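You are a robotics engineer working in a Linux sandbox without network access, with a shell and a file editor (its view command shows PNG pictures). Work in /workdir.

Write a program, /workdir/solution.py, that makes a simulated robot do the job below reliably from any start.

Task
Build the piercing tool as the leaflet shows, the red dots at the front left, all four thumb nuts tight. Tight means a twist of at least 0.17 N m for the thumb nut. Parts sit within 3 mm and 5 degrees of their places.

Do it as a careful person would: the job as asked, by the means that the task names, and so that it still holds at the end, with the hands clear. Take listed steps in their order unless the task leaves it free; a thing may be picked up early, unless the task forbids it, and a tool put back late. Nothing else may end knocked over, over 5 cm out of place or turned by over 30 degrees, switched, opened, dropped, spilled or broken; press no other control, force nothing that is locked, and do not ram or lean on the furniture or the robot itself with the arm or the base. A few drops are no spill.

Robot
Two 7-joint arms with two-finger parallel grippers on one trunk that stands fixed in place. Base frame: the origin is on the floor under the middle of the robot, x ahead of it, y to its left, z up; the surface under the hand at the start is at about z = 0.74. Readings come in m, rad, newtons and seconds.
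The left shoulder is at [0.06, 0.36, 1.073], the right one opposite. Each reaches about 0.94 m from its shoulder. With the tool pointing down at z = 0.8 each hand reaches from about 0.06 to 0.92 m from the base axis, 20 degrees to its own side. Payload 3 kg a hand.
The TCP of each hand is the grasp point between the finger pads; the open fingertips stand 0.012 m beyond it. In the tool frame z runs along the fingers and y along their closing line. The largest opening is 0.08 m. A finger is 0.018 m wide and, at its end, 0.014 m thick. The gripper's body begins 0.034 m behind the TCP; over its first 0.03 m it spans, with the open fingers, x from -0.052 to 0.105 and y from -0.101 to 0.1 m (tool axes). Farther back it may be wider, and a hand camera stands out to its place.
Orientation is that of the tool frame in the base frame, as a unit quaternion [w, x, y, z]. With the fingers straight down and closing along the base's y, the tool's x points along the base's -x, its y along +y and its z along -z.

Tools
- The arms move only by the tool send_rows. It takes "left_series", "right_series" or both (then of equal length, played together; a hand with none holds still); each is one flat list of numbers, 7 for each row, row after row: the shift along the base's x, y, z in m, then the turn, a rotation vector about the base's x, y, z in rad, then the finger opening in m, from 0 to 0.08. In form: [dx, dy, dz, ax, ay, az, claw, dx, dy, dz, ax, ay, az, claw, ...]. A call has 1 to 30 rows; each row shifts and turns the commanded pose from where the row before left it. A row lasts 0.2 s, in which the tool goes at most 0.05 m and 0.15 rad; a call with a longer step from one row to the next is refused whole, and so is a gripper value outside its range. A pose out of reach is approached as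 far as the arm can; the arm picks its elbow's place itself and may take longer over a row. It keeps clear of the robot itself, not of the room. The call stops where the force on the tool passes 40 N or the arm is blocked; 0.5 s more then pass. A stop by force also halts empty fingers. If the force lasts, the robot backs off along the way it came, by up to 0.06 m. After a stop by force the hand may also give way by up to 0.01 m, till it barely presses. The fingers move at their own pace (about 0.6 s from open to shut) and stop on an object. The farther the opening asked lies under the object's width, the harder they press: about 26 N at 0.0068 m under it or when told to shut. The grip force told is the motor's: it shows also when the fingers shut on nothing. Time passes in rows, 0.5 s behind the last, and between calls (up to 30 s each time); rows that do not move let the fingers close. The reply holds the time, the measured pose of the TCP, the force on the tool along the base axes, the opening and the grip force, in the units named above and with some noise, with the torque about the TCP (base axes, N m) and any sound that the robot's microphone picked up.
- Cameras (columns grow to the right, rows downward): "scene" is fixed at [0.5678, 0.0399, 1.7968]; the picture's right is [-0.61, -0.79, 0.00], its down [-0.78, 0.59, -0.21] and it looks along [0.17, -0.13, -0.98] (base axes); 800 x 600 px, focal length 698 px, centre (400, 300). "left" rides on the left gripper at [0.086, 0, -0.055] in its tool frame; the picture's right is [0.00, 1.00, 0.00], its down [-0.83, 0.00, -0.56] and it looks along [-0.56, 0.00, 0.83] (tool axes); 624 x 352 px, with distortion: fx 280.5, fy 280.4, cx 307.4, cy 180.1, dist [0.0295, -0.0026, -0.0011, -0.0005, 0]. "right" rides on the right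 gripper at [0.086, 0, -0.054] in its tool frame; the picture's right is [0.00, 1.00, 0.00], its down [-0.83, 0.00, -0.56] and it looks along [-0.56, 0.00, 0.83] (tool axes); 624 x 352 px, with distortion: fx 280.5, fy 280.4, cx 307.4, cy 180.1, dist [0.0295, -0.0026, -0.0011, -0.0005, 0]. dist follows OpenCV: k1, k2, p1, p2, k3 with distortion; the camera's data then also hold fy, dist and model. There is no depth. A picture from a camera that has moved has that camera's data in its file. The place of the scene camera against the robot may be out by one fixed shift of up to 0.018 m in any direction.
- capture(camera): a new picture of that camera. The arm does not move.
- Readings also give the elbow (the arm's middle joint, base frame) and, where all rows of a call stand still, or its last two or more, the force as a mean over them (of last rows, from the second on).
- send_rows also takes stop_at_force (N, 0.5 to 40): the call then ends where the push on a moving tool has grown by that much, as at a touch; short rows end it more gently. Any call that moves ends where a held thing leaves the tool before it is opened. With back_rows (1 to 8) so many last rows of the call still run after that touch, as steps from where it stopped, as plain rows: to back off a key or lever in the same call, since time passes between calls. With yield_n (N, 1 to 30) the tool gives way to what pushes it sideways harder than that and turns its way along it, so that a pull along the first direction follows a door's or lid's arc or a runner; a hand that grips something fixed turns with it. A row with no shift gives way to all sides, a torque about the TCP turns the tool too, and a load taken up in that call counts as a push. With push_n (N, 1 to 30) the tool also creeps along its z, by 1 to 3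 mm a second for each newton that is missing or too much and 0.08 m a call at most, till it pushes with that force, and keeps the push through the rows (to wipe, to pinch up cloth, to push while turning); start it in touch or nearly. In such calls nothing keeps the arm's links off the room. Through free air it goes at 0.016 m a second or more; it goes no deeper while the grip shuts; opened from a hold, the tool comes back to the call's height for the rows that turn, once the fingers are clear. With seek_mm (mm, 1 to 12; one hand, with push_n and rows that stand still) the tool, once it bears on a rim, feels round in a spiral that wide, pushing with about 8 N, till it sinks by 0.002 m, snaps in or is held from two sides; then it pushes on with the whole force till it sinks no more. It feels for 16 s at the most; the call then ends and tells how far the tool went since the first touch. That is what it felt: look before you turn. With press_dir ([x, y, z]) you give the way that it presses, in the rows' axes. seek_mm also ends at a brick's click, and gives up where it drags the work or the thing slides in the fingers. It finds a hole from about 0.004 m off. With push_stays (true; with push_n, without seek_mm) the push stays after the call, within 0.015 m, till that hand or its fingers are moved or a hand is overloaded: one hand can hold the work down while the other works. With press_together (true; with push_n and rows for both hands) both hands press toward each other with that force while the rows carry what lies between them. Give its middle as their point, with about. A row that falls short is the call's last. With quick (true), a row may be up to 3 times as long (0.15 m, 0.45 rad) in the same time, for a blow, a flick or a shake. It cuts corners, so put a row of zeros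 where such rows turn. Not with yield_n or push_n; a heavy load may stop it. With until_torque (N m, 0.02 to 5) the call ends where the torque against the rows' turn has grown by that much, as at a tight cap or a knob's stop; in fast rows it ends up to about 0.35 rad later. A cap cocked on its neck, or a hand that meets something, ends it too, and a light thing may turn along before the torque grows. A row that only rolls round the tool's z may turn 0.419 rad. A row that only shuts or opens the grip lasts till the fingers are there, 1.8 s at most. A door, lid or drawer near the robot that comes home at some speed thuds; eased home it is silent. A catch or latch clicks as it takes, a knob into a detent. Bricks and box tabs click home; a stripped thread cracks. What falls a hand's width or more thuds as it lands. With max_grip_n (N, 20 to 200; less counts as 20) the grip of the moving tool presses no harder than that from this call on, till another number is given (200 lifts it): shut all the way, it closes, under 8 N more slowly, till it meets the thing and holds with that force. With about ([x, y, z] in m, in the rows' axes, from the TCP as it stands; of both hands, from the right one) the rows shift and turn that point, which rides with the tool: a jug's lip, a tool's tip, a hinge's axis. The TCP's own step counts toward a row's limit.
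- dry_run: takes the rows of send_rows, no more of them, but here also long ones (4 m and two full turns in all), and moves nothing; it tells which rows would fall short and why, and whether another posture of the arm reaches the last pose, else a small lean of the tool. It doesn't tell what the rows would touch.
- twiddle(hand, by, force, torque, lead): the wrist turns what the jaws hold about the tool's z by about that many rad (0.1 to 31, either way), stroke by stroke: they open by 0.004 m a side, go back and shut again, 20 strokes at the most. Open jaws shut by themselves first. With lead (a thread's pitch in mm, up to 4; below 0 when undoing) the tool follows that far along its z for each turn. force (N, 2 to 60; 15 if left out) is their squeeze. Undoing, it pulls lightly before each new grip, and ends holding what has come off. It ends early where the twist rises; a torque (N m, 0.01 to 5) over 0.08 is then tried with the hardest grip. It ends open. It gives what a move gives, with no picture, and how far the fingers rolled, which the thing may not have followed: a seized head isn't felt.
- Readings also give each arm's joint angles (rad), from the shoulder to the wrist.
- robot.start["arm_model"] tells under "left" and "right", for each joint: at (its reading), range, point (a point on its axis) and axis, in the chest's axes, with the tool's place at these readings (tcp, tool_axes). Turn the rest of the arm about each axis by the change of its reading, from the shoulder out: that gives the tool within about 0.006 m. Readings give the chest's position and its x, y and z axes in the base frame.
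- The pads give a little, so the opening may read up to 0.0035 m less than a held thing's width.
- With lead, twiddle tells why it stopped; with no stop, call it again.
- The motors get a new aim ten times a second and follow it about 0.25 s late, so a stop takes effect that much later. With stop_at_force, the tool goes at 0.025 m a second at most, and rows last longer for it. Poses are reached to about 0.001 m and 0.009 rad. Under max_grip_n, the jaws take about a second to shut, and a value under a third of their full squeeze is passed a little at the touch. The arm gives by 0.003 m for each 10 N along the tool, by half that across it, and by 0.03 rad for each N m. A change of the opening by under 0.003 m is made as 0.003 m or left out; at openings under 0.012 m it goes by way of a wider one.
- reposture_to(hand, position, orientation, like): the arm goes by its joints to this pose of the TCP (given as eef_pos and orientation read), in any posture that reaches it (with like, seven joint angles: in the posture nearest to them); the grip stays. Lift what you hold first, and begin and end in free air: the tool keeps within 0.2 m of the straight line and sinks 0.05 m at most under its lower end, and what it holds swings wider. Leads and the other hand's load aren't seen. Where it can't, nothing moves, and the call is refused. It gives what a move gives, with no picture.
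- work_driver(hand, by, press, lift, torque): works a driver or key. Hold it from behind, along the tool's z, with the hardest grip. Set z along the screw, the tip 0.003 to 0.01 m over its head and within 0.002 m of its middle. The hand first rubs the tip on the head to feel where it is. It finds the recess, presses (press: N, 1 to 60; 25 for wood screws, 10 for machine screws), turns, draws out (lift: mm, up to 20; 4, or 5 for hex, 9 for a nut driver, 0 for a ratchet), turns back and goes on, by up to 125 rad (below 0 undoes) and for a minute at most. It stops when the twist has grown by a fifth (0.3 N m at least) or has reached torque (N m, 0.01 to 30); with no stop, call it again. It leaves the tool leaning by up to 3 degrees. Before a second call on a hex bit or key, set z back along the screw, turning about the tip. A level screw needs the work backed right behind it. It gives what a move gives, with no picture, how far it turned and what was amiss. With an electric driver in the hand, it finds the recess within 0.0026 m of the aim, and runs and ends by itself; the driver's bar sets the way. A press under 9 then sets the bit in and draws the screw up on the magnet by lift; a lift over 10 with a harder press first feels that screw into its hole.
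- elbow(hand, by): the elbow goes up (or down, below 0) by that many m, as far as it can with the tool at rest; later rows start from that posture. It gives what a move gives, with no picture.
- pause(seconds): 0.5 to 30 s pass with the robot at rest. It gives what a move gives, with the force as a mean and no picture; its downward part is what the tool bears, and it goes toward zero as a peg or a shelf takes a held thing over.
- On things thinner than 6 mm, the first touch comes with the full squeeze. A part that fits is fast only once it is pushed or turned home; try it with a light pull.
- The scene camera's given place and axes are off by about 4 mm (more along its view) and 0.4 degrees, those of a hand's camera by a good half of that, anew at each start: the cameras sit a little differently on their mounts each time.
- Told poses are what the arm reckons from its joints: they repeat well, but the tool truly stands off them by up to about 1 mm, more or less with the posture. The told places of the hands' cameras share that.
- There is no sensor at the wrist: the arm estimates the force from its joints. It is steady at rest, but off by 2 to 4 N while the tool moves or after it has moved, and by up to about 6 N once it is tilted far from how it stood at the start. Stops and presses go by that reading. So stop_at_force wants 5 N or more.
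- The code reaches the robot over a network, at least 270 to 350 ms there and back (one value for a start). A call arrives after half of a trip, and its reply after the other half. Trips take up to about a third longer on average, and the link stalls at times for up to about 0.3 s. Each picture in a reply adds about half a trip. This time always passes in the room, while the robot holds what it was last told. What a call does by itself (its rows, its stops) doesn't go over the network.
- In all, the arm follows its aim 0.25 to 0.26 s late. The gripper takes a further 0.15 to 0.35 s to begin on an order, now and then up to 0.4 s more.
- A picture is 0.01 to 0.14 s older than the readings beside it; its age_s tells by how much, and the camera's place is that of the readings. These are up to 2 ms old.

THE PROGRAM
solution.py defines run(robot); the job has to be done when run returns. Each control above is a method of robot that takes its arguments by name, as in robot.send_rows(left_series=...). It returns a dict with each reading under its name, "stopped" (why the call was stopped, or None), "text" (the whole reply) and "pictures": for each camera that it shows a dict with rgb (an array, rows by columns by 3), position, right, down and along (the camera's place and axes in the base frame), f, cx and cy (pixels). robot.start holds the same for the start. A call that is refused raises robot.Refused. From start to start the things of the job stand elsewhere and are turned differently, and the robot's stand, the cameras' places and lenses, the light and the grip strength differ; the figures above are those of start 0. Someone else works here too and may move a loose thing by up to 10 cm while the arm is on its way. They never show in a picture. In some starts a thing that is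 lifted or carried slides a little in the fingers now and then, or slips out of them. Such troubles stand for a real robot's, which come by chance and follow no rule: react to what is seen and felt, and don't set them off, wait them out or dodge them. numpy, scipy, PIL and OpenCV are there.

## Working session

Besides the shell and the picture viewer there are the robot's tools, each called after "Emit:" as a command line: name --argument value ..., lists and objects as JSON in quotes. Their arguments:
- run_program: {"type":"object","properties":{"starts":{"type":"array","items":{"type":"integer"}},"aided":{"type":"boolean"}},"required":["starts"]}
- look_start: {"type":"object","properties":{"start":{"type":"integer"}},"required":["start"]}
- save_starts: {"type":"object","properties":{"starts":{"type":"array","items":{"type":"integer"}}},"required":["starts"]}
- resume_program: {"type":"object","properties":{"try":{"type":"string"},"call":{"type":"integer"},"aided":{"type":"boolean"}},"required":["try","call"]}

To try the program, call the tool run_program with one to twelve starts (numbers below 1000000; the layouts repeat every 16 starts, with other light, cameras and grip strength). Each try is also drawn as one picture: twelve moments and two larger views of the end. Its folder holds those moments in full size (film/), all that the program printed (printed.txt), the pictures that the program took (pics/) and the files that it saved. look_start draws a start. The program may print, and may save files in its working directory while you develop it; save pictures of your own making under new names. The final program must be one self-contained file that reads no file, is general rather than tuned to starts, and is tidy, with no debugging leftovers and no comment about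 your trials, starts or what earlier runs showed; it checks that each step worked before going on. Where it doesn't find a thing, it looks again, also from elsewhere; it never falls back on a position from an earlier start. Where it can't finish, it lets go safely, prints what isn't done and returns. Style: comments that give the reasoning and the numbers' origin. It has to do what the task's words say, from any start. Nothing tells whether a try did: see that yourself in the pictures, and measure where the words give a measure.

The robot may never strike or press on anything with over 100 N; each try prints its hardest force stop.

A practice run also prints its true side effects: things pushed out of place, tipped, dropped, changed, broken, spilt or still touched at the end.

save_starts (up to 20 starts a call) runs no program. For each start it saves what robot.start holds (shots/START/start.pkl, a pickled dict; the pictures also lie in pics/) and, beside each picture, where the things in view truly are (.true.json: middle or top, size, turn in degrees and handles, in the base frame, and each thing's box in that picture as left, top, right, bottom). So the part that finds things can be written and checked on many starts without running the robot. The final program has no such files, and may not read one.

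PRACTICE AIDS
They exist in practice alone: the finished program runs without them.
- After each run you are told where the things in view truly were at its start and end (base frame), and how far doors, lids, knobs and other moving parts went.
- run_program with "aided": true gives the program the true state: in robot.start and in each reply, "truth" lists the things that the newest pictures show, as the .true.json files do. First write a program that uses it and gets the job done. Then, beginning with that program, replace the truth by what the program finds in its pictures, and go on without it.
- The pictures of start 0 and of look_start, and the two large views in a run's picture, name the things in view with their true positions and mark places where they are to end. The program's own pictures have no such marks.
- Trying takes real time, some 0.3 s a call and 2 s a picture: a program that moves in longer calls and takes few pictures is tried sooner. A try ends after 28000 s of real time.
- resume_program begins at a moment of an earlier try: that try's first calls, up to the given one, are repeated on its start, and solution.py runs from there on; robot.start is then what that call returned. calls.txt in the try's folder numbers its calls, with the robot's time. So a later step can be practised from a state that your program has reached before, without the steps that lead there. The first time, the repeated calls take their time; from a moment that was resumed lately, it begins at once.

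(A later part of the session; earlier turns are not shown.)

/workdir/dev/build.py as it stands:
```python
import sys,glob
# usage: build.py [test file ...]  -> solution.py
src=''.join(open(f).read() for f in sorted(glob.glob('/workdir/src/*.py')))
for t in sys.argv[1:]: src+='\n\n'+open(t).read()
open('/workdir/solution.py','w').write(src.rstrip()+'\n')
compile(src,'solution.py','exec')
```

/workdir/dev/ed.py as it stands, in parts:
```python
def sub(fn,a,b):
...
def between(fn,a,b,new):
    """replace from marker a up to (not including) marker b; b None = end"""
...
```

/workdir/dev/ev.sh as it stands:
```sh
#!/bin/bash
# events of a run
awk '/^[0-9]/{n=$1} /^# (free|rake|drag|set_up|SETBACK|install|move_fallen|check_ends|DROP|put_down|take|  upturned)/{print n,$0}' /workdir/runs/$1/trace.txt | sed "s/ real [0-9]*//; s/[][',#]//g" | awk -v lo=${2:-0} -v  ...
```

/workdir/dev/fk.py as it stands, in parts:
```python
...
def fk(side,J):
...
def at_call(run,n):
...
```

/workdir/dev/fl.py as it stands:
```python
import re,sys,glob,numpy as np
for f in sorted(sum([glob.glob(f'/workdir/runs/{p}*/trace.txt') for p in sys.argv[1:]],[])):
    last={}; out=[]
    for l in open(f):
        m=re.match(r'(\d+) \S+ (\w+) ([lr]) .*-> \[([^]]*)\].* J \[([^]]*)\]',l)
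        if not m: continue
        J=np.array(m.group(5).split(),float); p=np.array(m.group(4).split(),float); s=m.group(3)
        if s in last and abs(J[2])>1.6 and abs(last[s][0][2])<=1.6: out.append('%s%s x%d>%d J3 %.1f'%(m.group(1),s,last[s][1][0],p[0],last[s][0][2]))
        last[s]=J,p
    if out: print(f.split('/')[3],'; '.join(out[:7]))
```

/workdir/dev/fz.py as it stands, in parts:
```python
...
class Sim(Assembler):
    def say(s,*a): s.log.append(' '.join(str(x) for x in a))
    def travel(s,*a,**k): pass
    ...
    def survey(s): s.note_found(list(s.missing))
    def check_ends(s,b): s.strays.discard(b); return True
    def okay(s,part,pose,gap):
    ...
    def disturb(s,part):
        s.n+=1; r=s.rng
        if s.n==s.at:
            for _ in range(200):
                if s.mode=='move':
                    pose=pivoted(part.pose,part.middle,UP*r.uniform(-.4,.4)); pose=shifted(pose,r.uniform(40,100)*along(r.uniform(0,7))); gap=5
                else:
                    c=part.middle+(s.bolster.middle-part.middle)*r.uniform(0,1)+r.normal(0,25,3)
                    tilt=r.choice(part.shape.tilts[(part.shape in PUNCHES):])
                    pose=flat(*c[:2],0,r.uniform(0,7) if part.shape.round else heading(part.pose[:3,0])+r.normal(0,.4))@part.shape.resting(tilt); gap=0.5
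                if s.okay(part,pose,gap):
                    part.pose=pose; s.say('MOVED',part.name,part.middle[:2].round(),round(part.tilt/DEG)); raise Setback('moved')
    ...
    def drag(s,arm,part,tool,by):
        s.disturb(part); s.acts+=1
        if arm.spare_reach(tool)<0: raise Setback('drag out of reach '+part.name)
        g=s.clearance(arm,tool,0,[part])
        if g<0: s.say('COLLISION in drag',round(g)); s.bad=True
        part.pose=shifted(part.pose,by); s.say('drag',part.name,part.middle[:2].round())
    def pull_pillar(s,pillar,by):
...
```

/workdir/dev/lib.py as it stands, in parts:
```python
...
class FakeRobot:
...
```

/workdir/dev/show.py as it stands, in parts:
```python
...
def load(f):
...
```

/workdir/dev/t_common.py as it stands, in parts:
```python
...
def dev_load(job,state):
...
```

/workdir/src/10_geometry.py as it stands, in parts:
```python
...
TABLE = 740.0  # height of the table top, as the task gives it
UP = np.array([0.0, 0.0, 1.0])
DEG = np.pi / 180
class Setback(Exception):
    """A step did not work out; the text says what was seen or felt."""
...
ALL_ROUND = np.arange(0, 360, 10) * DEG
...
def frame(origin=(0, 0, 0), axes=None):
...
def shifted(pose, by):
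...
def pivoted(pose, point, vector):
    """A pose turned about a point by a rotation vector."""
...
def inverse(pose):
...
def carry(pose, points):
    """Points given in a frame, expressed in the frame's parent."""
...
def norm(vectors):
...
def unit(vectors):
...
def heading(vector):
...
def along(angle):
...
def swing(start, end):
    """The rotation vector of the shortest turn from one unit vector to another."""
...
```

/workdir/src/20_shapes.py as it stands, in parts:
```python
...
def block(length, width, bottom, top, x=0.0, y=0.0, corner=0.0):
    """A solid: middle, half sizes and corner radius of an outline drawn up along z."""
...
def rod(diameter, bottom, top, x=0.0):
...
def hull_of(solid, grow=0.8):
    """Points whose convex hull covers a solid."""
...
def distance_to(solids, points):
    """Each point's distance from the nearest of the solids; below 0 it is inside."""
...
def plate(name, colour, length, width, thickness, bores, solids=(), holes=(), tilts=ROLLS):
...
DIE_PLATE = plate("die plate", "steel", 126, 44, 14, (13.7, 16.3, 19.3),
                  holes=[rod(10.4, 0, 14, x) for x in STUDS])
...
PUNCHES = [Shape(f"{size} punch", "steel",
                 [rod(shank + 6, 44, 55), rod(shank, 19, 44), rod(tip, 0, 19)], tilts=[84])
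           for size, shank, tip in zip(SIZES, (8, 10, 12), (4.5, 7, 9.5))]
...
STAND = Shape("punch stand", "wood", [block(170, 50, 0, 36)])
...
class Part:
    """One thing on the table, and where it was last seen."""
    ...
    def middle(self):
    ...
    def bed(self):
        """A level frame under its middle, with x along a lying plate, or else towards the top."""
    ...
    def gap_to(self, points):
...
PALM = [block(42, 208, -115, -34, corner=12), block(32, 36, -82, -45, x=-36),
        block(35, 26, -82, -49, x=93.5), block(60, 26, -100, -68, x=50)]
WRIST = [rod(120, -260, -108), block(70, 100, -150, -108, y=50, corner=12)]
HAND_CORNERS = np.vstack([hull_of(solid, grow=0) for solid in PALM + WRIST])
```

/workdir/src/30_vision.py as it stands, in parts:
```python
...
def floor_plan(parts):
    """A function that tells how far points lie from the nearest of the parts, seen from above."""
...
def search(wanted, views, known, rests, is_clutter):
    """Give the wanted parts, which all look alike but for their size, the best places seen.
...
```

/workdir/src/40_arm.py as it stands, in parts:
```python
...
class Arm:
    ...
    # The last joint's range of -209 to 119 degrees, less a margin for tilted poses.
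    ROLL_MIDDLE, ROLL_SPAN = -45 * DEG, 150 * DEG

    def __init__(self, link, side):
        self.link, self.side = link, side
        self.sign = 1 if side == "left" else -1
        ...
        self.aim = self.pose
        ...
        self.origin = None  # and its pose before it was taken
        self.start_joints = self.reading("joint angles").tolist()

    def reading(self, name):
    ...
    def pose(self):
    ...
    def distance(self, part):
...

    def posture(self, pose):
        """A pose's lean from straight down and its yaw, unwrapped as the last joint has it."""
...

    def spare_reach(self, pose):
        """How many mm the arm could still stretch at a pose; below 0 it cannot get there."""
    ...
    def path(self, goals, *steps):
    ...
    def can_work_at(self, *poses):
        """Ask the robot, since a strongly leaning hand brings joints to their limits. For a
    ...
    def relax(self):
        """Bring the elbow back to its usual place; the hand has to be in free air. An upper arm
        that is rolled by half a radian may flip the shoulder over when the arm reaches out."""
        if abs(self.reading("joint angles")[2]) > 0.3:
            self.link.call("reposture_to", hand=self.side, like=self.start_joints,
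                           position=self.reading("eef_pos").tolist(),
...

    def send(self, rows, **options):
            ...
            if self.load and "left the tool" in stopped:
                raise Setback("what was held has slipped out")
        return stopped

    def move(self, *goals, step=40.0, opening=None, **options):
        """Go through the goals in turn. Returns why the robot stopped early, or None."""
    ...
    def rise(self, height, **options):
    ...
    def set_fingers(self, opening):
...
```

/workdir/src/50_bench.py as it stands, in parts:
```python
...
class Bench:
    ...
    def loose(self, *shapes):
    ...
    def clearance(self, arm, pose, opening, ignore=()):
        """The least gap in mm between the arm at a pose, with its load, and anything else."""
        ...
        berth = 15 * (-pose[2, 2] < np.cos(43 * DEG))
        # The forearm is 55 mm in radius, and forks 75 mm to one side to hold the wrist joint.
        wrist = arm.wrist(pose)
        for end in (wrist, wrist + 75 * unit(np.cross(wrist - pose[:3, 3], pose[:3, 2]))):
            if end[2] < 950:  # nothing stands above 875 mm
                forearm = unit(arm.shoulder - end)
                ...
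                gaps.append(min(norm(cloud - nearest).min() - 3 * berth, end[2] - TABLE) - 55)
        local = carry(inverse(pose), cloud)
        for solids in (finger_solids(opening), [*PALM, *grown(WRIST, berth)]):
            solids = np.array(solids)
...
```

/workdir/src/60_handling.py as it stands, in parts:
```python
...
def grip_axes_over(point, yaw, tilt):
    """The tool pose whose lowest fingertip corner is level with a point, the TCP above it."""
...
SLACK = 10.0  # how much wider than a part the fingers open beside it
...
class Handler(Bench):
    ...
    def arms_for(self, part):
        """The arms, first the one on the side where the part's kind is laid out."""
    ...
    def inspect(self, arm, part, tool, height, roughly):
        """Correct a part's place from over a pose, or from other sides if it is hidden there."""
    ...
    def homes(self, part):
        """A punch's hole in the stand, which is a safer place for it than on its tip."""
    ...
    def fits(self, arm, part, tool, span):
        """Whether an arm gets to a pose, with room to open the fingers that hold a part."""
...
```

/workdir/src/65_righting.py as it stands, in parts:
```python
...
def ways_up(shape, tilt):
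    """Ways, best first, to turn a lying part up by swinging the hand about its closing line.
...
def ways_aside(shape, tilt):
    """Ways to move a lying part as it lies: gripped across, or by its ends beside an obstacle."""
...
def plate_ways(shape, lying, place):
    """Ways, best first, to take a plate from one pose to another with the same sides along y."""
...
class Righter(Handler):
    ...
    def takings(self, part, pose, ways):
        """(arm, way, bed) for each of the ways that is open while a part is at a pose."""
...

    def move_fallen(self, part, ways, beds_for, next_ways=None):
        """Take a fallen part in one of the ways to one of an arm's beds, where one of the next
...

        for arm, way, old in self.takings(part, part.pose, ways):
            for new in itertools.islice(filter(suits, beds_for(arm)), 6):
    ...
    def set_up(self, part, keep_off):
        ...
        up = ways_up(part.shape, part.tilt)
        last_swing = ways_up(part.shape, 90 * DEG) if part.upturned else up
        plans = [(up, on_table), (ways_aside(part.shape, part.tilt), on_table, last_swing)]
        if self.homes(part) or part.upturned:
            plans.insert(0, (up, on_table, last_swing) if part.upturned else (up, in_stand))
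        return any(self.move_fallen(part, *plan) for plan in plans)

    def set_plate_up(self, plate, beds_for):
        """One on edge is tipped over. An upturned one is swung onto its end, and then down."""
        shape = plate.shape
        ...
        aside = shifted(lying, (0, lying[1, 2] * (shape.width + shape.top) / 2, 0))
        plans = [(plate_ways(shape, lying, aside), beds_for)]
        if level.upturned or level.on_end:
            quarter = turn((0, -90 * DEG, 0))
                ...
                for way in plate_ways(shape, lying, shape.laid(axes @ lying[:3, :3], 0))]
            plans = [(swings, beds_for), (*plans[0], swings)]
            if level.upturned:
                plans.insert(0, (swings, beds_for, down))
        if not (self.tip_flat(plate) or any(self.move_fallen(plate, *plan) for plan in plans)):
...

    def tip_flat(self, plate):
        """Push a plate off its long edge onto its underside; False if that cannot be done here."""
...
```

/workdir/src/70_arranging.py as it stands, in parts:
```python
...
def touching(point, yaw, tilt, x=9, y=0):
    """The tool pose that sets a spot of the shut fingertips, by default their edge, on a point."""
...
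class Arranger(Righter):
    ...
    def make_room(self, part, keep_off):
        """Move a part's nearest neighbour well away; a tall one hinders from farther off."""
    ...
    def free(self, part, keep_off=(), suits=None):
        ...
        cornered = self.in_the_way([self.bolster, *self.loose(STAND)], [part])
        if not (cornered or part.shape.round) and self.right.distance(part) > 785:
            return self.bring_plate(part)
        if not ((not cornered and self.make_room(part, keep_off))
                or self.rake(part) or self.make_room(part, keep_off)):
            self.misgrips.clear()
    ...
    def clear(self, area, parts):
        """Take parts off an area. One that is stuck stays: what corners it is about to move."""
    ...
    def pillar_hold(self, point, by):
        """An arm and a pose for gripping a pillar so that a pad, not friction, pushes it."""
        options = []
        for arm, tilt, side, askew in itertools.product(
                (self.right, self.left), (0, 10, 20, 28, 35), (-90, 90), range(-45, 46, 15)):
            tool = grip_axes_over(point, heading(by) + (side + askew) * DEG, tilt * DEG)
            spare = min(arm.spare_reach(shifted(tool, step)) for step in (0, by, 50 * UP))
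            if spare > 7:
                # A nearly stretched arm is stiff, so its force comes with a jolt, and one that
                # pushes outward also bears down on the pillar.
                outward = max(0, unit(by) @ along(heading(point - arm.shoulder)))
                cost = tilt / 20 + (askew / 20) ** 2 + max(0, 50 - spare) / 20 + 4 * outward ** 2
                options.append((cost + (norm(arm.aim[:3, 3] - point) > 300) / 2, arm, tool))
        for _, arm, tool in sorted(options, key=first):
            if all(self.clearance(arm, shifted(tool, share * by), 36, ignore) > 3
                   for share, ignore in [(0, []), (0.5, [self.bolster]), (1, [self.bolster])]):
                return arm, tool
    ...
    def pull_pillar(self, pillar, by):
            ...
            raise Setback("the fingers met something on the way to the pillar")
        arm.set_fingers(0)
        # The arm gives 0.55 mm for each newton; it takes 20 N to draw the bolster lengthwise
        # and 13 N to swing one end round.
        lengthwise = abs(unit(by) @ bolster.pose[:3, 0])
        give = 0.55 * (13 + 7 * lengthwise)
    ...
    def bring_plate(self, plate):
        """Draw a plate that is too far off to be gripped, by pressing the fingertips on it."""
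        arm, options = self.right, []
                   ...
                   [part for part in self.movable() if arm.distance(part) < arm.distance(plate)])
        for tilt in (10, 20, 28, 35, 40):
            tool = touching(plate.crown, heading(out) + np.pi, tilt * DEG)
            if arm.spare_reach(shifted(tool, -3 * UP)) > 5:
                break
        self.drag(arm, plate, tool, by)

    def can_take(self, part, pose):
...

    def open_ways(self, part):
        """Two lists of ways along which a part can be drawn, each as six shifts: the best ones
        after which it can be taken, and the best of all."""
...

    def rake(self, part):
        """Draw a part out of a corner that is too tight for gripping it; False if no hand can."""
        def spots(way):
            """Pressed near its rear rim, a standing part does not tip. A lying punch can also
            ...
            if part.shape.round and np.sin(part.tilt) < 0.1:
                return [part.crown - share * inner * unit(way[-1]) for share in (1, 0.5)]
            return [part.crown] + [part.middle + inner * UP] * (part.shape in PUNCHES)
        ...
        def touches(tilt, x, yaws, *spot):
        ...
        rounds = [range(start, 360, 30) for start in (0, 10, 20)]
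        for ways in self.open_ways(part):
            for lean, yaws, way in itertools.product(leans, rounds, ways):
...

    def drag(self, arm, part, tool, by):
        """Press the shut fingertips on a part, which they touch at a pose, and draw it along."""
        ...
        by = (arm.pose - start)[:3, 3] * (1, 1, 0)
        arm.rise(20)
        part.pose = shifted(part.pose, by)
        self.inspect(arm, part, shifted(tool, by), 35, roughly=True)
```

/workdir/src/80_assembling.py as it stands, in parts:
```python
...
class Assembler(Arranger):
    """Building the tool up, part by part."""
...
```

View /workdir/runs/069_start142/film.png

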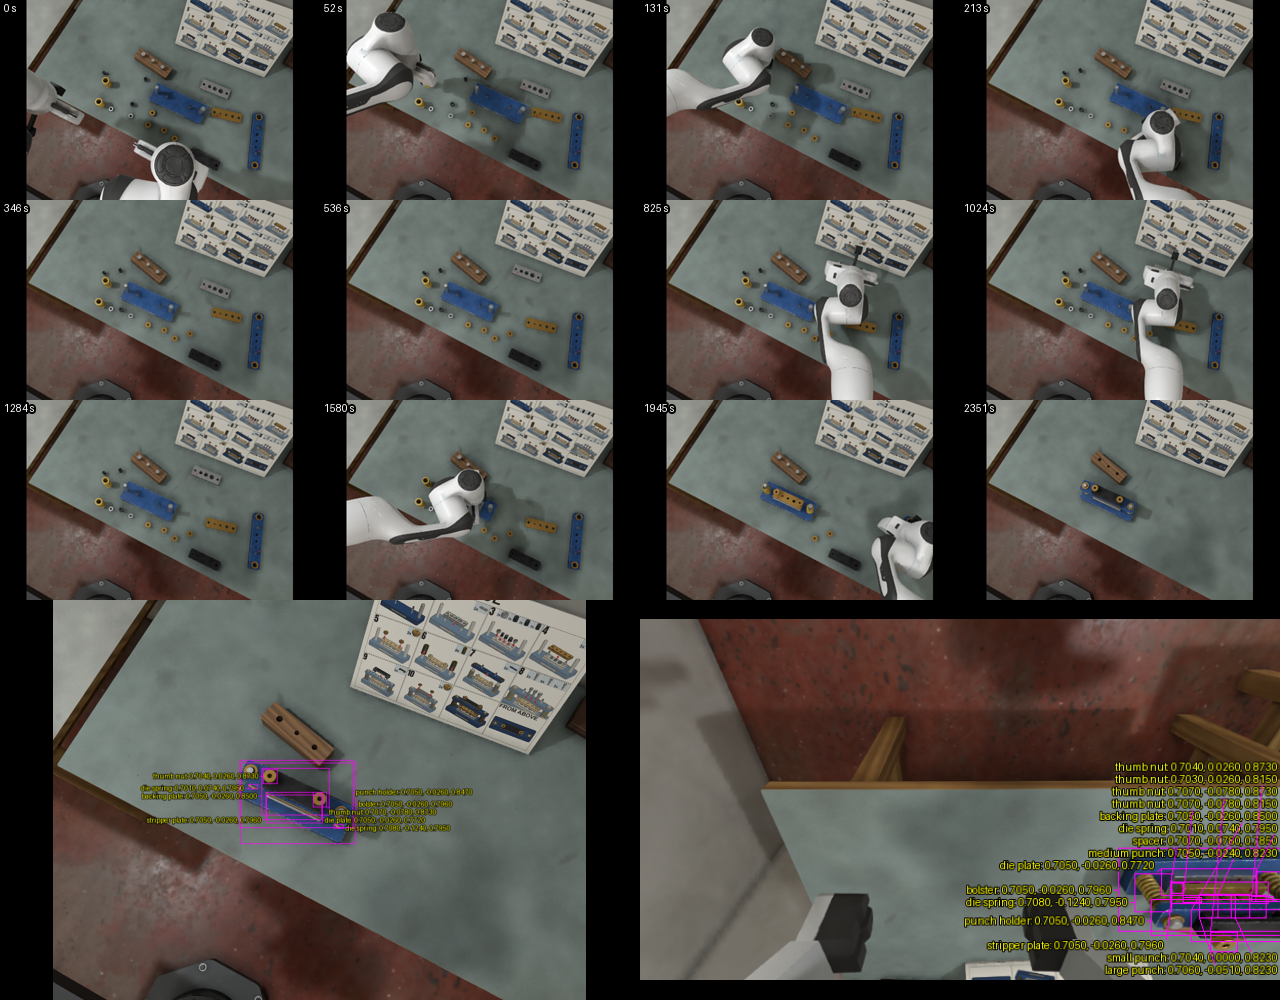

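```bash
cd /workdir && for r in runs/069*; do echo $r $(grep -c "reposture_to" $r/trace.txt); done; grep -h reposture_to runs/069*/trace.txt | sed 's/.*reposture_to \(.\).* J \(\[[^]]*\]\).*/\1 \2/' | sort | uniq -c | sort -rn | head -12; python3 dev/fl.py 069; dev/ev.sh 069_start145 1160 1260; cat dev/tru.py
```

```text
runs/069_start140 6
runs/069_start141 4
runs/069_start142 31
runs/069_start145 19
runs/069_start147 69
runs/069_start148 23
runs/069_start149 5
runs/069_start150 14
     64 l [ 0.1 -0.6 -0.4  2.7 -0.2  1.1 -0.1]
     24 l [-0.1 -0.6 -0.1  2.7 -0.1  1.  -0.2]
     22 r [-0.3 -0.6  0.1  2.7  0.   1.  -0.3]
     15 l [ 0.1 -0.6 -0.4  2.7 -0.2  1.1 -0. ]
     11 l [ 0.1 -0.6 -0.4  2.7 -0.3  1.1 -0.1]
     11 l [ 0.1 -0.6 -0.3  2.7 -0.2  1.1 -0.1]
      5 r [-0.3 -0.6  0.1  2.7  0.1  1.  -0.3]
      5 r [-0.1 -0.6 -0.1  2.7 -0.1  1.  -0.2]
      5 r [-0.  -0.6 -0.2  2.7 -0.1  1.  -0.1]
      2 l [ 0.1 -0.6 -0.3  2.7 -0.2  1.  -0.1]
      1 r [-0.  -0.6 -0.2  2.7 -0.2  1.1 -0.1]
      1 r [-0.  -0.6 -0.2  2.7 -0.2  1.  -0.1]
069_start145 559l x794>400 J3 0.9
1165  install large punch
1165  take left large punch 
1175  DROP large punch
1175  SETBACK dev
1229  install large punch
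1229  free large punch
1229  set_up large punch 
1229  rake large punch
1233  SETBACK no hand can get at the large punch
# tru.py RUN pattern lo hi : true place of things in the looks
import sys,glob,pickle,numpy as np
run,pat,lo,hi=sys.argv[1],sys.argv[2],int(sys.argv[3]),int(sys.argv[4]); last=None
for f in sorted(glob.glob(f'/workdir/runs/{run}/look_*.pkl')):
    n=int(f[-8:-4])
    if lo<=n<=hi:
        t=pickle.load(open(f,'rb'))['truth']
        s=[(x['name'],np.round(np.array(x['centre'])*1000).astype(int).tolist(),x.get('yaw'),x.get('tilt')) for x in t or [] if any(p in x['name'] for p in pat.split(','))]
        if s and s!=last: print(n,s); last=s
```

```bash
cd /workdir && grep -n "relax\|start_joints" src/*.py dev/*.py | cut -c1-100; cat > /tmp/e.py <<'EOF'
exec(open('/workdir/dev/ed.py').read())
sub(A,'''        self.start_joints = self.reading("joint angles").tolist()
''','')
sub(A,'''    ROLL_MIDDLE, ROLL_SPAN = -45 * DEG, 150 * DEG
''','''    ROLL_MIDDLE, ROLL_SPAN = -45 * DEG, 150 * DEG
    # The joints' readings when the arm is drawn back with its elbow straight up.
    FOLDED = [-0.2, -0.6, 0.0, 2.7, 0.0, 1.0, -0.2]
''')
sub(A,'like=self.start_joints','like=self.FOLDED')
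sub(A,'''"""Bring the elbow back to its usual place; the hand has to be in free air. An upper arm
        that is rolled by half a radian may flip the shoulder over when the arm reaches out."""''',
'''"""Bring the elbow of the drawn-back arm straight up. An upper arm that is rolled by half
        a radian may flip the shoulder over when the arm reaches out."""''')
sub(B,'''        # The forearm is 55 mm in radius, and forks 75 mm to one side to hold the wrist joint.
        wrist = arm.wrist(pose)
        for end in (wrist, wrist + 75 * unit(np.cross(wrist - pose[:3, 3], pose[:3, 2]))):
''','''        # The forearm is 55 mm in radius, and forks 75 mm to its inner side to hold the wrist joint.
        wrist = arm.wrist(pose)
        inward = arm.sign * unit(np.cross(wrist - pose[:3, 3], pose[:3, 2]))
        for end in (wrist, wrist + 75 * inward):
''')
sub(G,'''        for tilt in (10, 20, 28, 35, 40):
            tool = touching(plate.crown, heading(out) + np.pi, tilt * DEG)
            if arm.spare_reach(shifted(tool, -3 * UP)) > 5:
                break
        self.drag(arm, plate, tool, by)
''','''        options = []
        for x, y, tilt, askew in itertools.product(
                (0, -20, 20, -38, 38), (0, -14, 14), (10, 20, 28, 35, 40), range(-30, 31, 10)):
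            offset = plate.bed[:3, :2] @ (x, y * (not plate.tumbled))
            tool = touching(plate.crown + offset, heading(out) + np.pi + askew * DEG, tilt * DEG)
            # A pull that misses the plate's middle swings it round.
            lever = norm(np.cross(offset, unit(by)))
            options.append((lever / 4 + norm(offset) / 10 + (tilt + abs(askew)) / 20, tool))
        for _, tool in sorted(options, key=first):
            if self.can_drag(arm, plate, tool, by):
                return self.drag(arm, plate, tool, by)
        self.misgrips.clear()
        raise Setback(f"the {plate.name} is out of reach")
''')
between(G,'''        """Two lists of ways along''','    def rake(self, part):','''        """Two lists of pulls that are open to a part: the best ones after which it can be taken,
        and the best of all."""
        others, skin = [other for other in self.parts if other is not part], part.skin
        flanks, to_others = skin[skin[:, 2] > skin[:, 2].min() + 2], floor_plan(others)
        options = []
        for angle in ALL_ROUND[::2]:
            for by in np.outer((30, 60, 100, 150, 200), along(angle)):
                end, steps = part.middle + by, np.linspace(by / 5, by, 5)
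                if end[0] < min(575, part.middle[0]) or any(
                        other.gap_to(flanks + step) < -1 for other in others for step in steps):
                    break
                # Towards free space, but not towards the table's edge or out of reach.
                cost = (norm(by) / 4 - min(to_others(end), part.shape.width / 2 + 25)
                        + 3 * max(0, 590 - end[0]) + norm(end - self.bolster.middle) / 20)
                options.append((cost, by))
        pulls = [by for _, by in sorted(options, key=first)]
        freeing = (by for by in pulls if self.can_take(part, shifted(part.pose, by)))
        return list(itertools.islice(freeing, 12)), pulls[:12]

''')
sub(G,'def open_ways(','def open_pulls(')
sub(G,'def spots(way):','def spots(by):')
sub(G,'inner * unit(way[-1])','inner * unit(by)')
between(G,'        for ways in self.open_ways(part):','    def drag(self, arm, part, tool, by):','''        for pulls in self.open_pulls(part):
            for lean, yaws, by in itertools.product(leans, rounds, pulls):
                for arm, tool in (one for at in spots(by) for one in touches(*lean, yaws, *at)):
                    if self.can_drag(arm, part, tool, by) and arm.can_work_at(
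                            tool, shifted(tool, by)):
                        self.drag(arm, part, tool, by)
                        return True
        return False

    def can_drag(self, arm, part, tool, by):
        return all(self.fits(arm, part, shifted(tool, share * by), span=-SLACK)
                   for share in (0, 1, 0.8, 0.6, 0.4, 0.2))

''')
sub(G,'''        arm.set_fingers(0)
        self.travel(arm, shifted(tool, 6 * UP))
''','''        arm.set_fingers(0)
        self.misgrips.append(tool)  # unless the arm proves to be free there
        self.travel(arm, shifted(tool, 6 * UP))
''')
sub(G,'''        arm.rise(20)
        part.pose = shifted(part.pose, by)
''','''        arm.rise(20)
        self.misgrips.pop()
        part.pose = shifted(part.pose, by)
''')
sub(A,'''                raise Setback("what was held has slipped out")
''','''                raise Setback("what was held has slipped out")
            if "arm on something" in stopped:
                raise Setback(f"the {self.side} arm has touched something")
''')
EOF
python3 /tmp/e.py; pkill -f fz.py; cat /tmp/fz_drop.txt | cut -c1-100; grep -h -o "stopped in row [0-9]* ([a-z]* hand): .\{20,70\}" runs/06*/trace.txt | sed 's/row [0-9]*//; s/[0-9.]\+ N/X N/g; s/([a-z]* hand)//' | cut -c1-80 | sort | uniq -c
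```

```text
src/40_arm.py:44:        self.start_joints = self.reading("joint angles").tolist()
src/40_arm.py:112:    def relax(self):
src/40_arm.py:116:            self.link.call("reposture_to", hand=self.side, like=self.start_joints,
src/50_bench.py:84:        arm.relax()
dev/fz.py:4:for n in 'move rise set_fingers settle relax'.split(): setattr(Arm,n,lambda *a,**k: None
dev/t_common.py:23:        a.origin=lv[0] if lv and np.shape(lv[0])==(4,4) else np.eye(4); a.start_j
1022 FAIL 19 25 MOVED medium punch [779.  17.] 84|setback: no hand can get at the medium punch|setba
1041 FAIL 19 21 MOVED medium punch [809.  23.] 84|setback: no hand can get at the medium punch|setba
1061 FAIL 21 26 MOVED small punch [798.   2.] 84|setback: no hand can get at the small punch|setback
1062 FAIL 18 13 MOVED small punch [841.  79.] 84|setback: no hand can get at the small punch|setback
1118 FAIL 20 21 MOVED large punch [776.  74.] 84|setback: no hand can get at the large punch|setback
1168 FAIL 38 18 MOVED large die button [799.  74.] 180|setback: no hand can bring the large die butt
1171 FAIL 50 23 MOVED backing plate [ 643. -129.] 90|setback: no hand can bring the backing plate to
     70 stopped in  : it sank and bears again, or is held from two sides; the commanded 
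     13 stopped in  : the arm was blocked (forearm on something outside); the commanded 
      1 stopped in  : the arm was blocked (hand on something outside); the commanded pos
     17 stopped in  : the arm was blocked; the commanded pose is now the measured one {'
    523 stopped in  : the force on the tool changed by as much as was asked; the command
      9 stopped in  : the force on the tool passed its limit at X N (the readings are fr
     37 stopped in  : the held thing left the tool; the commanded pose is now the measur
```

```bash
cd /workdir && cat > /tmp/e.py <<'EOF'
exec(open('/workdir/dev/ed.py').read())
sub(A,'"arm on something" in stopped','"on something" in stopped')
sub(G,'''                return self.drag(arm, plate, tool, by)
        self.misgrips.clear()
        raise Setback(f"the {plate.name} is out of reach")
''','''                self.drag(arm, plate, tool, by)
                return True
        return False
''')
sub(G,'"""Draw a plate that is too far off to be gripped, by pressing the fingertips on it."""','"""Draw a plate nearer that is too far off to be gripped; False if the hand cannot."""')
sub(G,'''        if not (cornered or part.shape.round) and self.right.distance(part) > 785:
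            return self.bring_plate(part)
        if not ((not cornered and self.make_room(part, keep_off))
''','''        far = not (cornered or part.shape.round) and self.right.distance(part) > 785
        if not ((far and self.bring_plate(part))
                or (not cornered and self.make_room(part, keep_off))
''')
sub('dev/fz.py',"s.say('drag',part.name,part.middle[:2].round())","s.say('drag',part.name,part.middle[:2].round(),round(norm(arm.posture(tool)[0])/DEG),(carry(tool,(-9,0,12))+by-part.crown)[:2].round())")
EOF
python3 /tmp/e.py; export OMP_NUM_THREADS=1; (for s in 1168 1171; do python3 dev/fz.py $s 1 drop v | grep -v ^end| sed 's/\(^[0-9]* [a-zA-Z]* [0-9]* [0-9]*\).*MOVED/\1 MOVED/' | cut -c1-430; done) & cat > /tmp/q3.py <<'EOF'
exec(open('/workdir/dev/lib.py').read())
Arm.can_work_at=lambda *a: True
def dr(s,arm,part,tool,by): print('drag',arm.side,round(norm(arm.posture(tool)[0])/DEG),round(arm.posture(tool)[1]/DEG),(carry(tool,(-9,0,12))-part.crown).round(),by.round(),round(s.clearance(arm,tool,0,[part])),round(arm.spare_reach(tool)))
Assembler.drag=dr
s=Assembler(FakeRobot()); dev_load(s,open('/workdir/runs/069_start142/state_0239.pkl','rb').read()); print(s.bring_plate(s.loose(DIE_PLATE)[0]))
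exec(open('/workdir/dev/fk.py').read().split("if __name__")[0].split('\n',1)[1])
for n in (242,247,307,308,311):
    v,T,J=at_call('069_start142',n); print(n,round(v.job.clearance(v.arm,T,0,v.job.loose(DIE_PLATE))))
s=Assembler(FakeRobot()); dev_load(s,open('/workdir/runs/069_start145/state_1229.pkl','rb').read())
p=s.loose(PUNCHES[2])[0]; st=s.loose(STAND)[0]; print(p.middle,p.crown,p.pose[:3,3],st.middle,st.gap_to(p.skin),s.left.distance(p),s.right.distance(p))
EOF
python3 /tmp/q3.py; wait
```

```text
drag right 35 201 [-14.  -1.   0.] [-112.  -21.    0.] 6 12
True
242 15
247 10
307 -18
308 -19
311 -18
[888.88  32.18 747.51] [915.26  30.83 759.22] [861.56  33.58 744.63] [861.18 129.49 758.  ] 3.292323491057899 891.3484585917591 916.9755198993607
1168 FAIL 38 19 MOVED large die button [799.  74.] 180|put large die button [790. 180.] 180|put large die button [790. 180.] 180|put large die button [790. 180.] 180|put large die button [790. 180.] 180|put large die button [790. 180.] 180|put large die button [790. 180.] 180|put large die button [790. 180.] 180|put large die button [790. 180.] 180|put large die button [790. 180.] 180|put large die button [790. 180.] 180|setba
1171 FAIL 50 24 MOVED backing plate [ 643. -129.] 90|drag backing plate [ 648. -159.] 0 [-9. -9.]|put backing plate [ 629. -168.] 90|put backing plate [ 629. -168.] 90|put backing plate [ 629. -168.] 90|put backing plate [ 629. -168.] 90|put backing plate [ 629. -168.] 90|put backing plate [ 629. -168.] 90|put backing plate [ 629. -168.] 90|put backing plate [ 629. -168.] 90|put backing plate [ 629. -168.] 90|setback: no hand 
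```

```bash
cd /workdir && for f in runs/0*/trace.txt; do awk -v f=$(basename $(dirname $f)) '/^[0-9]/{n=$1; t=$2; l=$0} /^# take/{p=$0; t0=t} /^# SETBACK.*(slipped|did not come up)/{sub(/.*-> /,"",l); sub(/ F .*/,"",l); sub(/# take /,"",p); sub(/ real.*/,"",p); print f,n,p,l}' $f; done > /tmp/slips.txt; wc -l /tmp/slips.txt; ls runs/0*/trace.txt | wc -l; sed "s/.*\['[a-z]*', '\([a-z ]*\)'.*/\1/; s/small \|medium \|large //" /tmp/slips.txt | sort | uniq -c; grep " punch'" /tmp/slips.txt
```

```text
71 /tmp/slips.txt
108
      6 backing plate
     18 die button
      9 die plate
      4 die spring
      5 punch
      6 punch holder
      5 spacer
      9 stripper plate
      9 thumb nut
048_start85 715 ['left', 'small punch', ''] [853.7 115.9 916.4]
053_start106 791 ['left', 'large punch', ''] [823.7 183.6 817.7]
060_start127 634 ['left', 'medium punch', ''] [842.7 100.3 819.3]
060_start128 613 ['left', 'large punch', ''] [903.1 214.7 886.2]
068_start143 1295 ['left', 'small punch', ''] [864.6 146.  821.5]
```

```bash
cd /workdir && cat > /tmp/e.py <<'EOF'
exec(open('/workdir/dev/ed.py').read())
between(B,'        # The forearm is 55 mm in radius','        local = carry(inverse(pose), cloud)\n        for solids','''        forearm = arm.forearm(pose)
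        if forearm[2, 3] < 950:  # nothing stands above 875 mm
            gaps.append(distance_to([FOREARM], carry(inverse(forearm), cloud)).min() - 3 * berth)
            gaps.append(carry(forearm, FOREARM_CORNERS)[:, 2].min() - TABLE)
''')
sub(A,'''    def posture(self, pose):''','''    def forearm(self, pose):
        """A frame in the wrist joint, with x towards the shoulder and z to the arm's inner side."""
        wrist = self.wrist(pose)
        back = unit(self.shoulder - wrist)
        inward = self.sign * unit(np.cross(back, pose[:3, 2]))
        return frame(wrist, np.column_stack([back, np.cross(inward, back), inward]))

    def posture(self, pose):''')
sub(S,'''HAND_CORNERS = np.vstack([hull_of(solid, grow=0) for solid in PALM + WRIST])
''','''HAND_CORNERS = np.vstack([hull_of(solid, grow=0) for solid in PALM + WRIST])
# The forearm in its own frame, as it shows from above; it holds the wrist joint from one side.
FOREARM = block(400, 110, -55, 130, x=145, corner=55)
FOREARM_CORNERS = hull_of(FOREARM, grow=0)
''')
between(R,'    def move_fallen(self','        for arm, way, old in self.takings','''    def allows(self, part, ways):
        """A test of whether one of the best ways is open while a part is at a pose."""
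        return lambda pose: any(self.takings(part, pose, ways[:3]))

    def move_fallen(self, part, ways, beds_for, goes_on=None):
        """Take a fallen part in one of the ways to one of an arm's beds, from where the work
        goes on; False if no hand can."""
        def suits(bed):
            return self.fits(arm, part, bed @ way.placing, way.span) and (
                not goes_on or goes_on(bed @ way.place))

''')
between(R,'        last_swing = ways_up(','        return any(self.move_fallen(part, *plan)','''        plans = [(up, on_table),
                 (ways_aside(part.shape, part.tilt), on_table, self.allows(part, up))]
        if part.upturned:
            plans.insert(0, (up, on_table, self.allows(part, ways_up(part.shape, 90 * DEG))))
        elif self.homes(part):
            plans.insert(0, (up, in_stand))
''')
between(R,'        plans = [(plate_ways(shape, lying, aside), beds_for)]','        if level.upturned or level.on_end:','''        shifts = plate_ways(shape, lying, aside)
        plans = [(shifts, beds_for, lambda pose: not level.tumbled or self.tipping(plate, pose))]
''')
sub(R,'(*plans[0], swings)]','(shifts, beds_for, self.allows(plate, swings))]')
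sub(R,'(swings, beds_for, down))','(swings, beds_for, self.allows(plate, down)))')
between(R,'    def tip_flat(self, plate):','    def check_ends(','''    def tipping(self, plate, pose):
        """(arm, tool poses, pose after the fall) for pushing a plate that is at a pose off its
        long edge onto its underside, or None if that cannot be done there."""
        face, crown = pose[:3, 2], Part(plate.shape, pose).crown
        foot = pose[:3, 3] - UP * plate.shape.width / 2
        fallen = Part(plate.shape, pivoted(pose, foot, swing(face, UP)))
        room = floor_plan([part for part in self.parts if part is not plate])(fallen.skin).min()
        if abs(pose[2, 1]) < 0.998 or room < 15 or fallen.skin[:, 0].min() < 565:
            return None
        for arm, tilt, yaw in itertools.product(self.arms_for(plate), (0, 15), ALL_ROUND[::9]):
            tool = grip_axes_over(crown + 30 * face - 9 * UP, heading(face) + yaw, tilt * DEG)
            # The pushed face rises as the plate tips, and the fingers rise with it.
            way = [shifted(tool, rise * UP - by * face) for by, rise in ((0, 0), (12, 0), (55, 4))]
            if all(self.fits(arm, plate, step, span=0) for step in way):
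                return arm, np.array(way), fallen.pose
        return None

    def tip_flat(self, plate):
        """Push a plate over; False if that cannot be done where it stands."""
        if not (tipping := self.tipping(plate, plate.pose)):
            return False
        (arm, way, fallen), before = tipping, plate.pose
        self.inspect(arm, plate, way[0], 50, roughly=True)
        change = plate.pose @ inverse(before)
        self.travel(arm, change @ way[0], opening=0)
        arm.move(*change @ way[1:], step=2, stop_at_force=15)
        arm.rise(25)
        plate.pose = change @ fallen
        return True

''')
EOF
python3 /tmp/e.py; sed -n '/^def floor_plan/,/^def /p' src/30_vision.py | head -30; export OMP_NUM_THREADS=1; (for s in 1168 1171; do python3 dev/fz.py $s 1 drop v | grep -v ^end| sed 's/\(^[0-9]* [a-zA-Z]* [0-9]* [0-9]*\).*MOVED/\1 MOVED/' | cut -c1-430; done) & python3 /tmp/q3.py; wait
```

```text
def floor_plan(parts):
    """A function that tells how far points lie from the nearest of the parts, seen from above."""
    free = np.ones(np.flip(AREA_HIGH - AREA_LOW).astype(int), np.uint8)
    for part in parts:
        corners = carry(part.pose, np.vstack(part.shape.hulls))[:, :2] - AREA_LOW
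        cv2.fillConvexPoly(free, cv2.convexHull(corners.round().astype(np.int32)), 0)
    distances = cv2.distanceTransform(free, cv2.DIST_L2, 5)

    def distance(points):
        at = (points[..., :2] - AREA_LOW).astype(int).clip(0, np.flip(free.shape) - 1)
        return distances[at[..., 1], at[..., 0]]
    return distance


class View:
    """A picture with all that is needed to lay shapes into it."""

    def __init__(self, picture, mount, tool, opening):
        axes = np.column_stack([picture["right"], picture["down"], picture["along"]])
        self.told = frame(1000 * np.asarray(picture["position"]), turn(turn_vector(axes)))
        self.focal = np.array([picture["f"], picture.get("fy", picture["f"])])
        self.centre = np.array([picture["cx"], picture["cy"]])
        self.distortion = picture.get("dist", np.zeros(5))
        self.mount, self.tool = mount, tool
        self.fingers = [carry(tool, hull_of(solid)) for solid in finger_solids(opening)]
        self.image = cv2.GaussianBlur(picture["rgb"].astype(np.float32) / 255, (0, 0), 0.6)
        self.tints = None

    @property
    def pose(self):
drag right 35 201 [-12. -21.   0.] [-112.  -21.    0.] 6 13
True
242 15
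247 1
307 -28
308 -29
311 -27
[888.88  32.18 747.51] [915.26  30.83 759.22] [861.56  33.58 744.63] [861.18 129.49 758.  ] 3.292323491057899 891.3484585917591 916.9755198993607
1168 ok 26 13 MOVED large die button [799.  74.] 180|put large die button [800. 210.] 180|put large die button [790. 260.] 90|put large die button [790. 260.] 0
1171 ok 25 15 MOVED backing plate [ 643. -129.] 90|drag backing plate [ 648. -159.] 0 [-9. -9.]|put backing plate [ 571. -172.] 90
```

```bash
cd /workdir && cat > /tmp/q4.py <<'EOF'
exec(open('/workdir/dev/fk.py').read().split("if __name__")[0])
res=[]
for d in sorted(glob.glob('/workdir/runs/05[7-9]*')+glob.glob('/workdir/runs/06*')):
    if not os.path.exists(d+'/trace.txt'): continue
    L={int(l.split()[0]):l for l in open(d+'/trace.txt') if l[0].isdigit()}
    for f in sorted(glob.glob(d+'/look_*.pkl')):
        n=int(f[-8:-4]); pos=lambda k:np.array([float(x) for x in re.search(r'-> \[([^]]*)\]',L[k]).group(1).split()])
        if n not in L or pos(n)[2]>860: continue
        D=pickle.load(open(f,'rb'))
        if -D['tool'][2,2]>np.cos(33*DEG): continue
        ks=[k for k in range(n,n+6) if k in L and L[k].split()[3]==D['side'][0] and norm((pos(k)-pos(n))[:2])<15]
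        k=min(ks,key=lambda k:pos(k)[2])
        try: v,T,J=at_call(os.path.basename(d),k)
        except Exception as e: continue
        o,_=fk(v.arm.side,J); job=v.job; Fm=v.arm.forearm(T)
        back=-o[4][1]; inw=-v.arm.sign*o[5][1]*(1 if v.arm.side=='right' else -1)
        Ft=frame(o[5][0],np.column_stack([back,np.cross(inw,back),inw]))
        cloud=np.vstack([p.skin for p in job.parts])
        g=[(round(distance_to([FOREARM],carry(inverse(F),cloud)).min()),round(carry(F,FOREARM_CORNERS)[:,2].min()-TABLE)) for F in (Fm,Ft)]
        res.append((min(g[0]+g[1]),os.path.basename(d),k,v.arm.side[0],round(np.arccos(-T[2,2])/DEG),g,round(Fm[:3,2]@inw,2),'on something' in L[k]))
res.sort(); print(len(res))
for r in [r for r in res if r[1]!='069_start142'][:22]: print(*r)
EOF
OMP_NUM_THREADS=1 python3 /tmp/q4.py
```

```text
154
-160 060_start122 492 l 52 [(162, 92), (53, -160)] -0.79 False
-157 069_start145 742 l 64 [(147, 69), (96, -157)] -0.94 False
-157 069_start150 497 l 48 [(115, 91), (13, -157)] -0.8 False
-154 069_start145 1069 l 44 [(155, 18), (114, -154)] -0.85 False
-149 064_start136 577 l 52 [(161, 89), (50, -149)] -0.94 False
-149 068_start143 132 l 48 [(131, 92), (14, -149)] -0.92 False
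-143 069_start150 555 l 52 [(163, 90), (101, -143)] -0.77 False
-130 068_start139 631 l 51 [(150, 89), (99, -130)] -0.89 False
-128 069_start150 579 l 51 [(161, 106), (120, -128)] -0.91 False
-124 064_start133 129 l 52 [(144, 37), (-51, -124)] -0.83 False
-121 069_start147 1194 l 40 [(171, 115), (-15, -121)] -0.85 False
-117 068_start139 973 l 43 [(131, 101), (71, -117)] -0.93 False
-117 069_start147 968 l 56 [(164, 110), (-51, -117)] -0.97 False
-113 068_start143 1148 l 44 [(112, 37), (-33, -113)] -0.72 False
-111 060_start122 443 l 52 [(128, 16), (-55, -111)] -0.6 False
-102 064_start136 600 l 51 [(157, 103), (126, -102)] -0.98 False
-101 069_start150 959 l 44 [(156, 18), (-55, -101)] 0.57 False
-97 064_start133 444 l 50 [(144, 39), (-54, -97)] -0.74 False
-94 059_start114 75 l 35 [(44, 54), (-55, -94)] -0.9 False
-93 068_start143 303 l 43 [(143, 75), (-27, -93)] -0.97 False
-87 060_start122 397 l 63 [(140, 4), (-55, -87)] -0.88 False
-77 069_start140 255 l 42 [(22, 120), (-55, -77)] -0.95 False
```

```bash
cd /workdir && python3 - <<'EOF'
s=open('/tmp/q4.py').read()
s=s.replace("back=-o[4][1]; inw=-v.arm.sign*o[5][1]*(1 if v.arm.side=='right' else -1)","back=o[4][1]*np.sign(o[4][1]@(o[3][0]-o[5][0])); inw=-v.arm.sign*o[5][1]*np.sign(AM[v.arm.side]['axis'][5][1])")
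open('/tmp/q4.py','w').write(s)
EOF
OMP_NUM_THREADS=1 python3 /tmp/q4.py
```

```text
154
-34 060_start122 397 l 63 [(140, 4), (142, -34)] 0.88 False
-17 068_start139 1366 r 50 [(-17, 102), (-12, 109)] 1.0 False
-11 068_start138 970 r 50 [(-11, 85), (13, 108)] 0.96 False
-11 068_start146 1283 r 50 [(-11, 99), (0, 109)] 0.99 False
-1 068_start143 1488 r 50 [(-1, 95), (5, 100)] 1.0 False
0 069_start145 568 r 35 [(0, 80), (2, 71)] 0.97 False
2 060_start124 245 l 42 [(2, 90), (20, 77)] 0.98 False
3 069_start140 248 l 42 [(3, 89), (21, 77)] 0.98 False
5 064_start136 171 l 35 [(17, 127), (5, 107)] 0.95 False
9 059_start120 164 l 35 [(19, 129), (9, 110)] 0.95 False
9 060_start123 166 l 35 [(9, 120), (33, 104)] 0.96 False
9 064_start134 603 r 45 [(9, 32), (34, 49)] 0.96 False
11 065_start133 158 r 45 [(11, 98), (18, 109)] 0.99 False
11 068_start139 215 l 35 [(11, 122), (29, 106)] 0.95 False
16 060_start122 443 l 52 [(128, 16), (129, 101)] 0.6 False
17 064_start134 502 r 45 [(17, 107), (21, 123)] 0.98 False
18 069_start145 1069 l 44 [(155, 18), (155, 20)] 0.85 False
18 069_start150 959 l 44 [(156, 18), (157, 138)] -0.57 False
22 060_start124 252 l 42 [(22, 121), (40, 104)] 0.96 False
22 069_start140 255 l 42 [(22, 120), (41, 103)] 0.95 False
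32 060_start123 259 r 40 [(32, 77), (41, 49)] 0.91 False
35 059_start118 263 r 35 [(35, 96), (60, 75)] 0.92 False
```

```bash
cd /workdir && cat > /tmp/e.py <<'EOF'
exec(open('/workdir/dev/ed.py').read())
between(S,'FOREARM = block(',None,'''FOREARM = [rod(100, -52, 127), block(90, 90, -52, 115, x=45), block(260, 110, -55, 85, x=220)]
FOREARM_CORNERS = hull_of(FOREARM[0], grow=0)

''')
sub(B,'distance_to([FOREARM],','distance_to(FOREARM,')
s=open('/tmp/q4.py').read().replace('[FOREARM]','FOREARM').replace("'on something' in L[k])","carry(inverse(Ft),cloud[distance_to(FOREARM,carry(inverse(Ft),cloud)).argmin()]).round())").replace('[:22]','[:14]')
open('/tmp/q4.py','w').write(s)
EOF
python3 /tmp/e.py; tail -c 300 src/20_shapes.py | cat -A | tail -4; tail -c 100 src_bak5/20_shapes.py | cat -A | tail -3; OMP_NUM_THREADS=1 python3 /tmp/q4.py; python3 /tmp/q3.py
```

```text
# The forearm in its own frame, as it shows from above; it holds the wrist joint from one side.$
FOREARM = [rod(100, -52, 127), block(90, 90, -52, 115, x=45), block(260, 110, -55, 85, x=220)]$
FOREARM_CORNERS = hull_of(FOREARM[0], grow=0)$
$
HAND_CORNERS = np.vstack([hull_of(solid, grow=0) for solid in PALM + WRIST])$
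$
$
154
-29 060_start122 397 l 63 [(145, 9), (147, -29)] 0.88 [-197.   -2.  -40.]
-12 068_start139 1366 r 50 [(-12, 107), (-7, 114)] 1.0 [-31. -29. 115.]
-6 068_start138 970 r 50 [(-6, 91), (18, 114)] 0.96 [-68.   3. 102.]
-6 068_start146 1283 r 50 [(-6, 105), (5, 114)] 0.99 [-55.  -9. 114.]
4 068_start143 1488 r 50 [(4, 101), (10, 105)] 1.0 [-58.  16. 109.]
5 060_start124 245 l 42 [(5, 95), (23, 83)] 0.98 [-37.  -7. 150.]
5 069_start145 568 r 35 [(5, 86), (7, 77)] 0.97 [-22. -53.   4.]
6 069_start140 248 l 42 [(6, 95), (24, 82)] 0.98 [-35.  -7. 151.]
10 064_start136 171 l 35 [(22, 132), (10, 113)] 0.95 [-49.  35. 106.]
14 059_start120 164 l 35 [(24, 134), (14, 115)] 0.95 [-53.  36. 104.]
14 064_start134 603 r 45 [(14, 37), (39, 55)] 0.96 [-74. -25. 155.]
15 060_start123 166 l 35 [(15, 125), (36, 110)] 0.96 [-55.  11. 163.]
16 065_start133 158 r 45 [(16, 104), (23, 115)] 0.99 [-65. -34. 109.]
16 068_start139 215 l 35 [(16, 127), (33, 111)] 0.95 [-59.  12. 158.]
drag right 35 201 [-14.  -1.   0.] [-112.  -21.    0.] 6 12
True
242 15
247 6
307 -23
308 -25
311 -24
[888.88  32.18 747.51] [915.26  30.83 759.22] [861.56  33.58 744.63] [861.18 129.49 758.  ] 3.292323491057899 891.3484585917591 916.9755198993607
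```

```bash
cd /workdir && export OMP_NUM_THREADS=1 OPENBLAS_NUM_THREADS=1; python3 - <<'EOF'
exec(open('/workdir/dev/ed.py').read())
sub('dev/fz.py',"        if s.n==s.at:\n","        if s.mode=='die' and part.shape is DIE_PLATE: s.mode='move'; s.at=s.n\n        if s.n==s.at and s.mode!='die' and not (s.mode=='move' and part.shape in PUNCHES):\n")
EOF
(timeout 560 python3 dev/fz.py 2000 48 die > /tmp/fz_a.txt 2>&1 &  timeout 560 python3 dev/fz.py 2048 48 die > /tmp/fz_b.txt 2>&1; wait); cut -c1-170 /tmp/fz_a.txt /tmp/fz_b.txt; grep -l "die plate does not show" runs/0*/printed.txt | wc -l
```

```text
6
```

```bash
cd /workdir && for f in $(grep -l "die plate does not show" runs/0*/printed.txt); do r=$(basename $(dirname $f)); n=$(dev/ev.sh $r | grep -m1 "SETBACK the die plate does not" | cut -d' ' -f1); echo $r $n $(python3 dev/tru.py $r "die plate" 0 $((n+50)) | sed "s/.*\[\([0-9]*, [-0-9]*\), [0-9]*\], \([-0-9.]*\).*/(\1; \2)/" | tr '\n' ' '); done; export OMP_NUM_THREADS=1 OPENBLAS_NUM_THREADS=1; (timeout 540 python3 dev/fz.py 3000 60 drop > /tmp/fz_a.txt 2>&1 &  timeout 540 python3 dev/fz.py 4000 60 move > /tmp/fz_b.txt 2>&1; wait); cut -c1-170 /tmp/fz_a.txt /tmp/fz_b.txt
```

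```text
041_start70 298 (930, -307; -87.0) (850, -312; -105.0)
060_start123 195 (903, -364; -97.0) (939, -307; -98.0)
064_start134 247 (930, -307; -87.0) (887, -220; -88.0)
068_start142 744 (884, -254; -86.0) (832, -261; -83.0) (774, -207; -80.0) (773, -207; -80.0) (774, -207; -80.0)
069_start142 186 (884, -254; -86.0) (932, -193; -85.0)
069_start150 306 (930, -306; -87.0) (849, -312; -100.0)
3010 FAIL 21 18 MOVED small punch [814.  87.] 84|setback: no hand can get at the small punch|setback: no hand can get at the small punch|setback: no hand can get at the s
3022 FAIL 19 21 MOVED medium punch [777.  47.] 84|setback: no hand can get at the medium punch|setback: no hand can get at the medium punch|setback: no hand can get at th
3037 FAIL 19 17 MOVED small punch [820.  52.] 84|setback: no hand can get at the small punch|setback: no hand can get at the small punch|setback: no hand can get at the s
```

```bash
cd /workdir && python3 - <<'EOF'
exec(open('/workdir/dev/ed.py').read())
sub(G,'''        for x, y, tilt, askew in itertools.product(
                (0, -20, 20, -38, 38), (0, -14, 14), (10, 20, 28, 35, 40), range(-30, 31, 10)):''','''        for x, y, tilt, askew in itertools.product(
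                range(-54, 55, 18), (0, -15, 15), (10, 20, 28, 35, 42), range(-30, 31, 10)):''')
EOF
awk 'length>100' src/*.py; python3 dev/build.py dev/t_common.py
```

```text
(no output)
```

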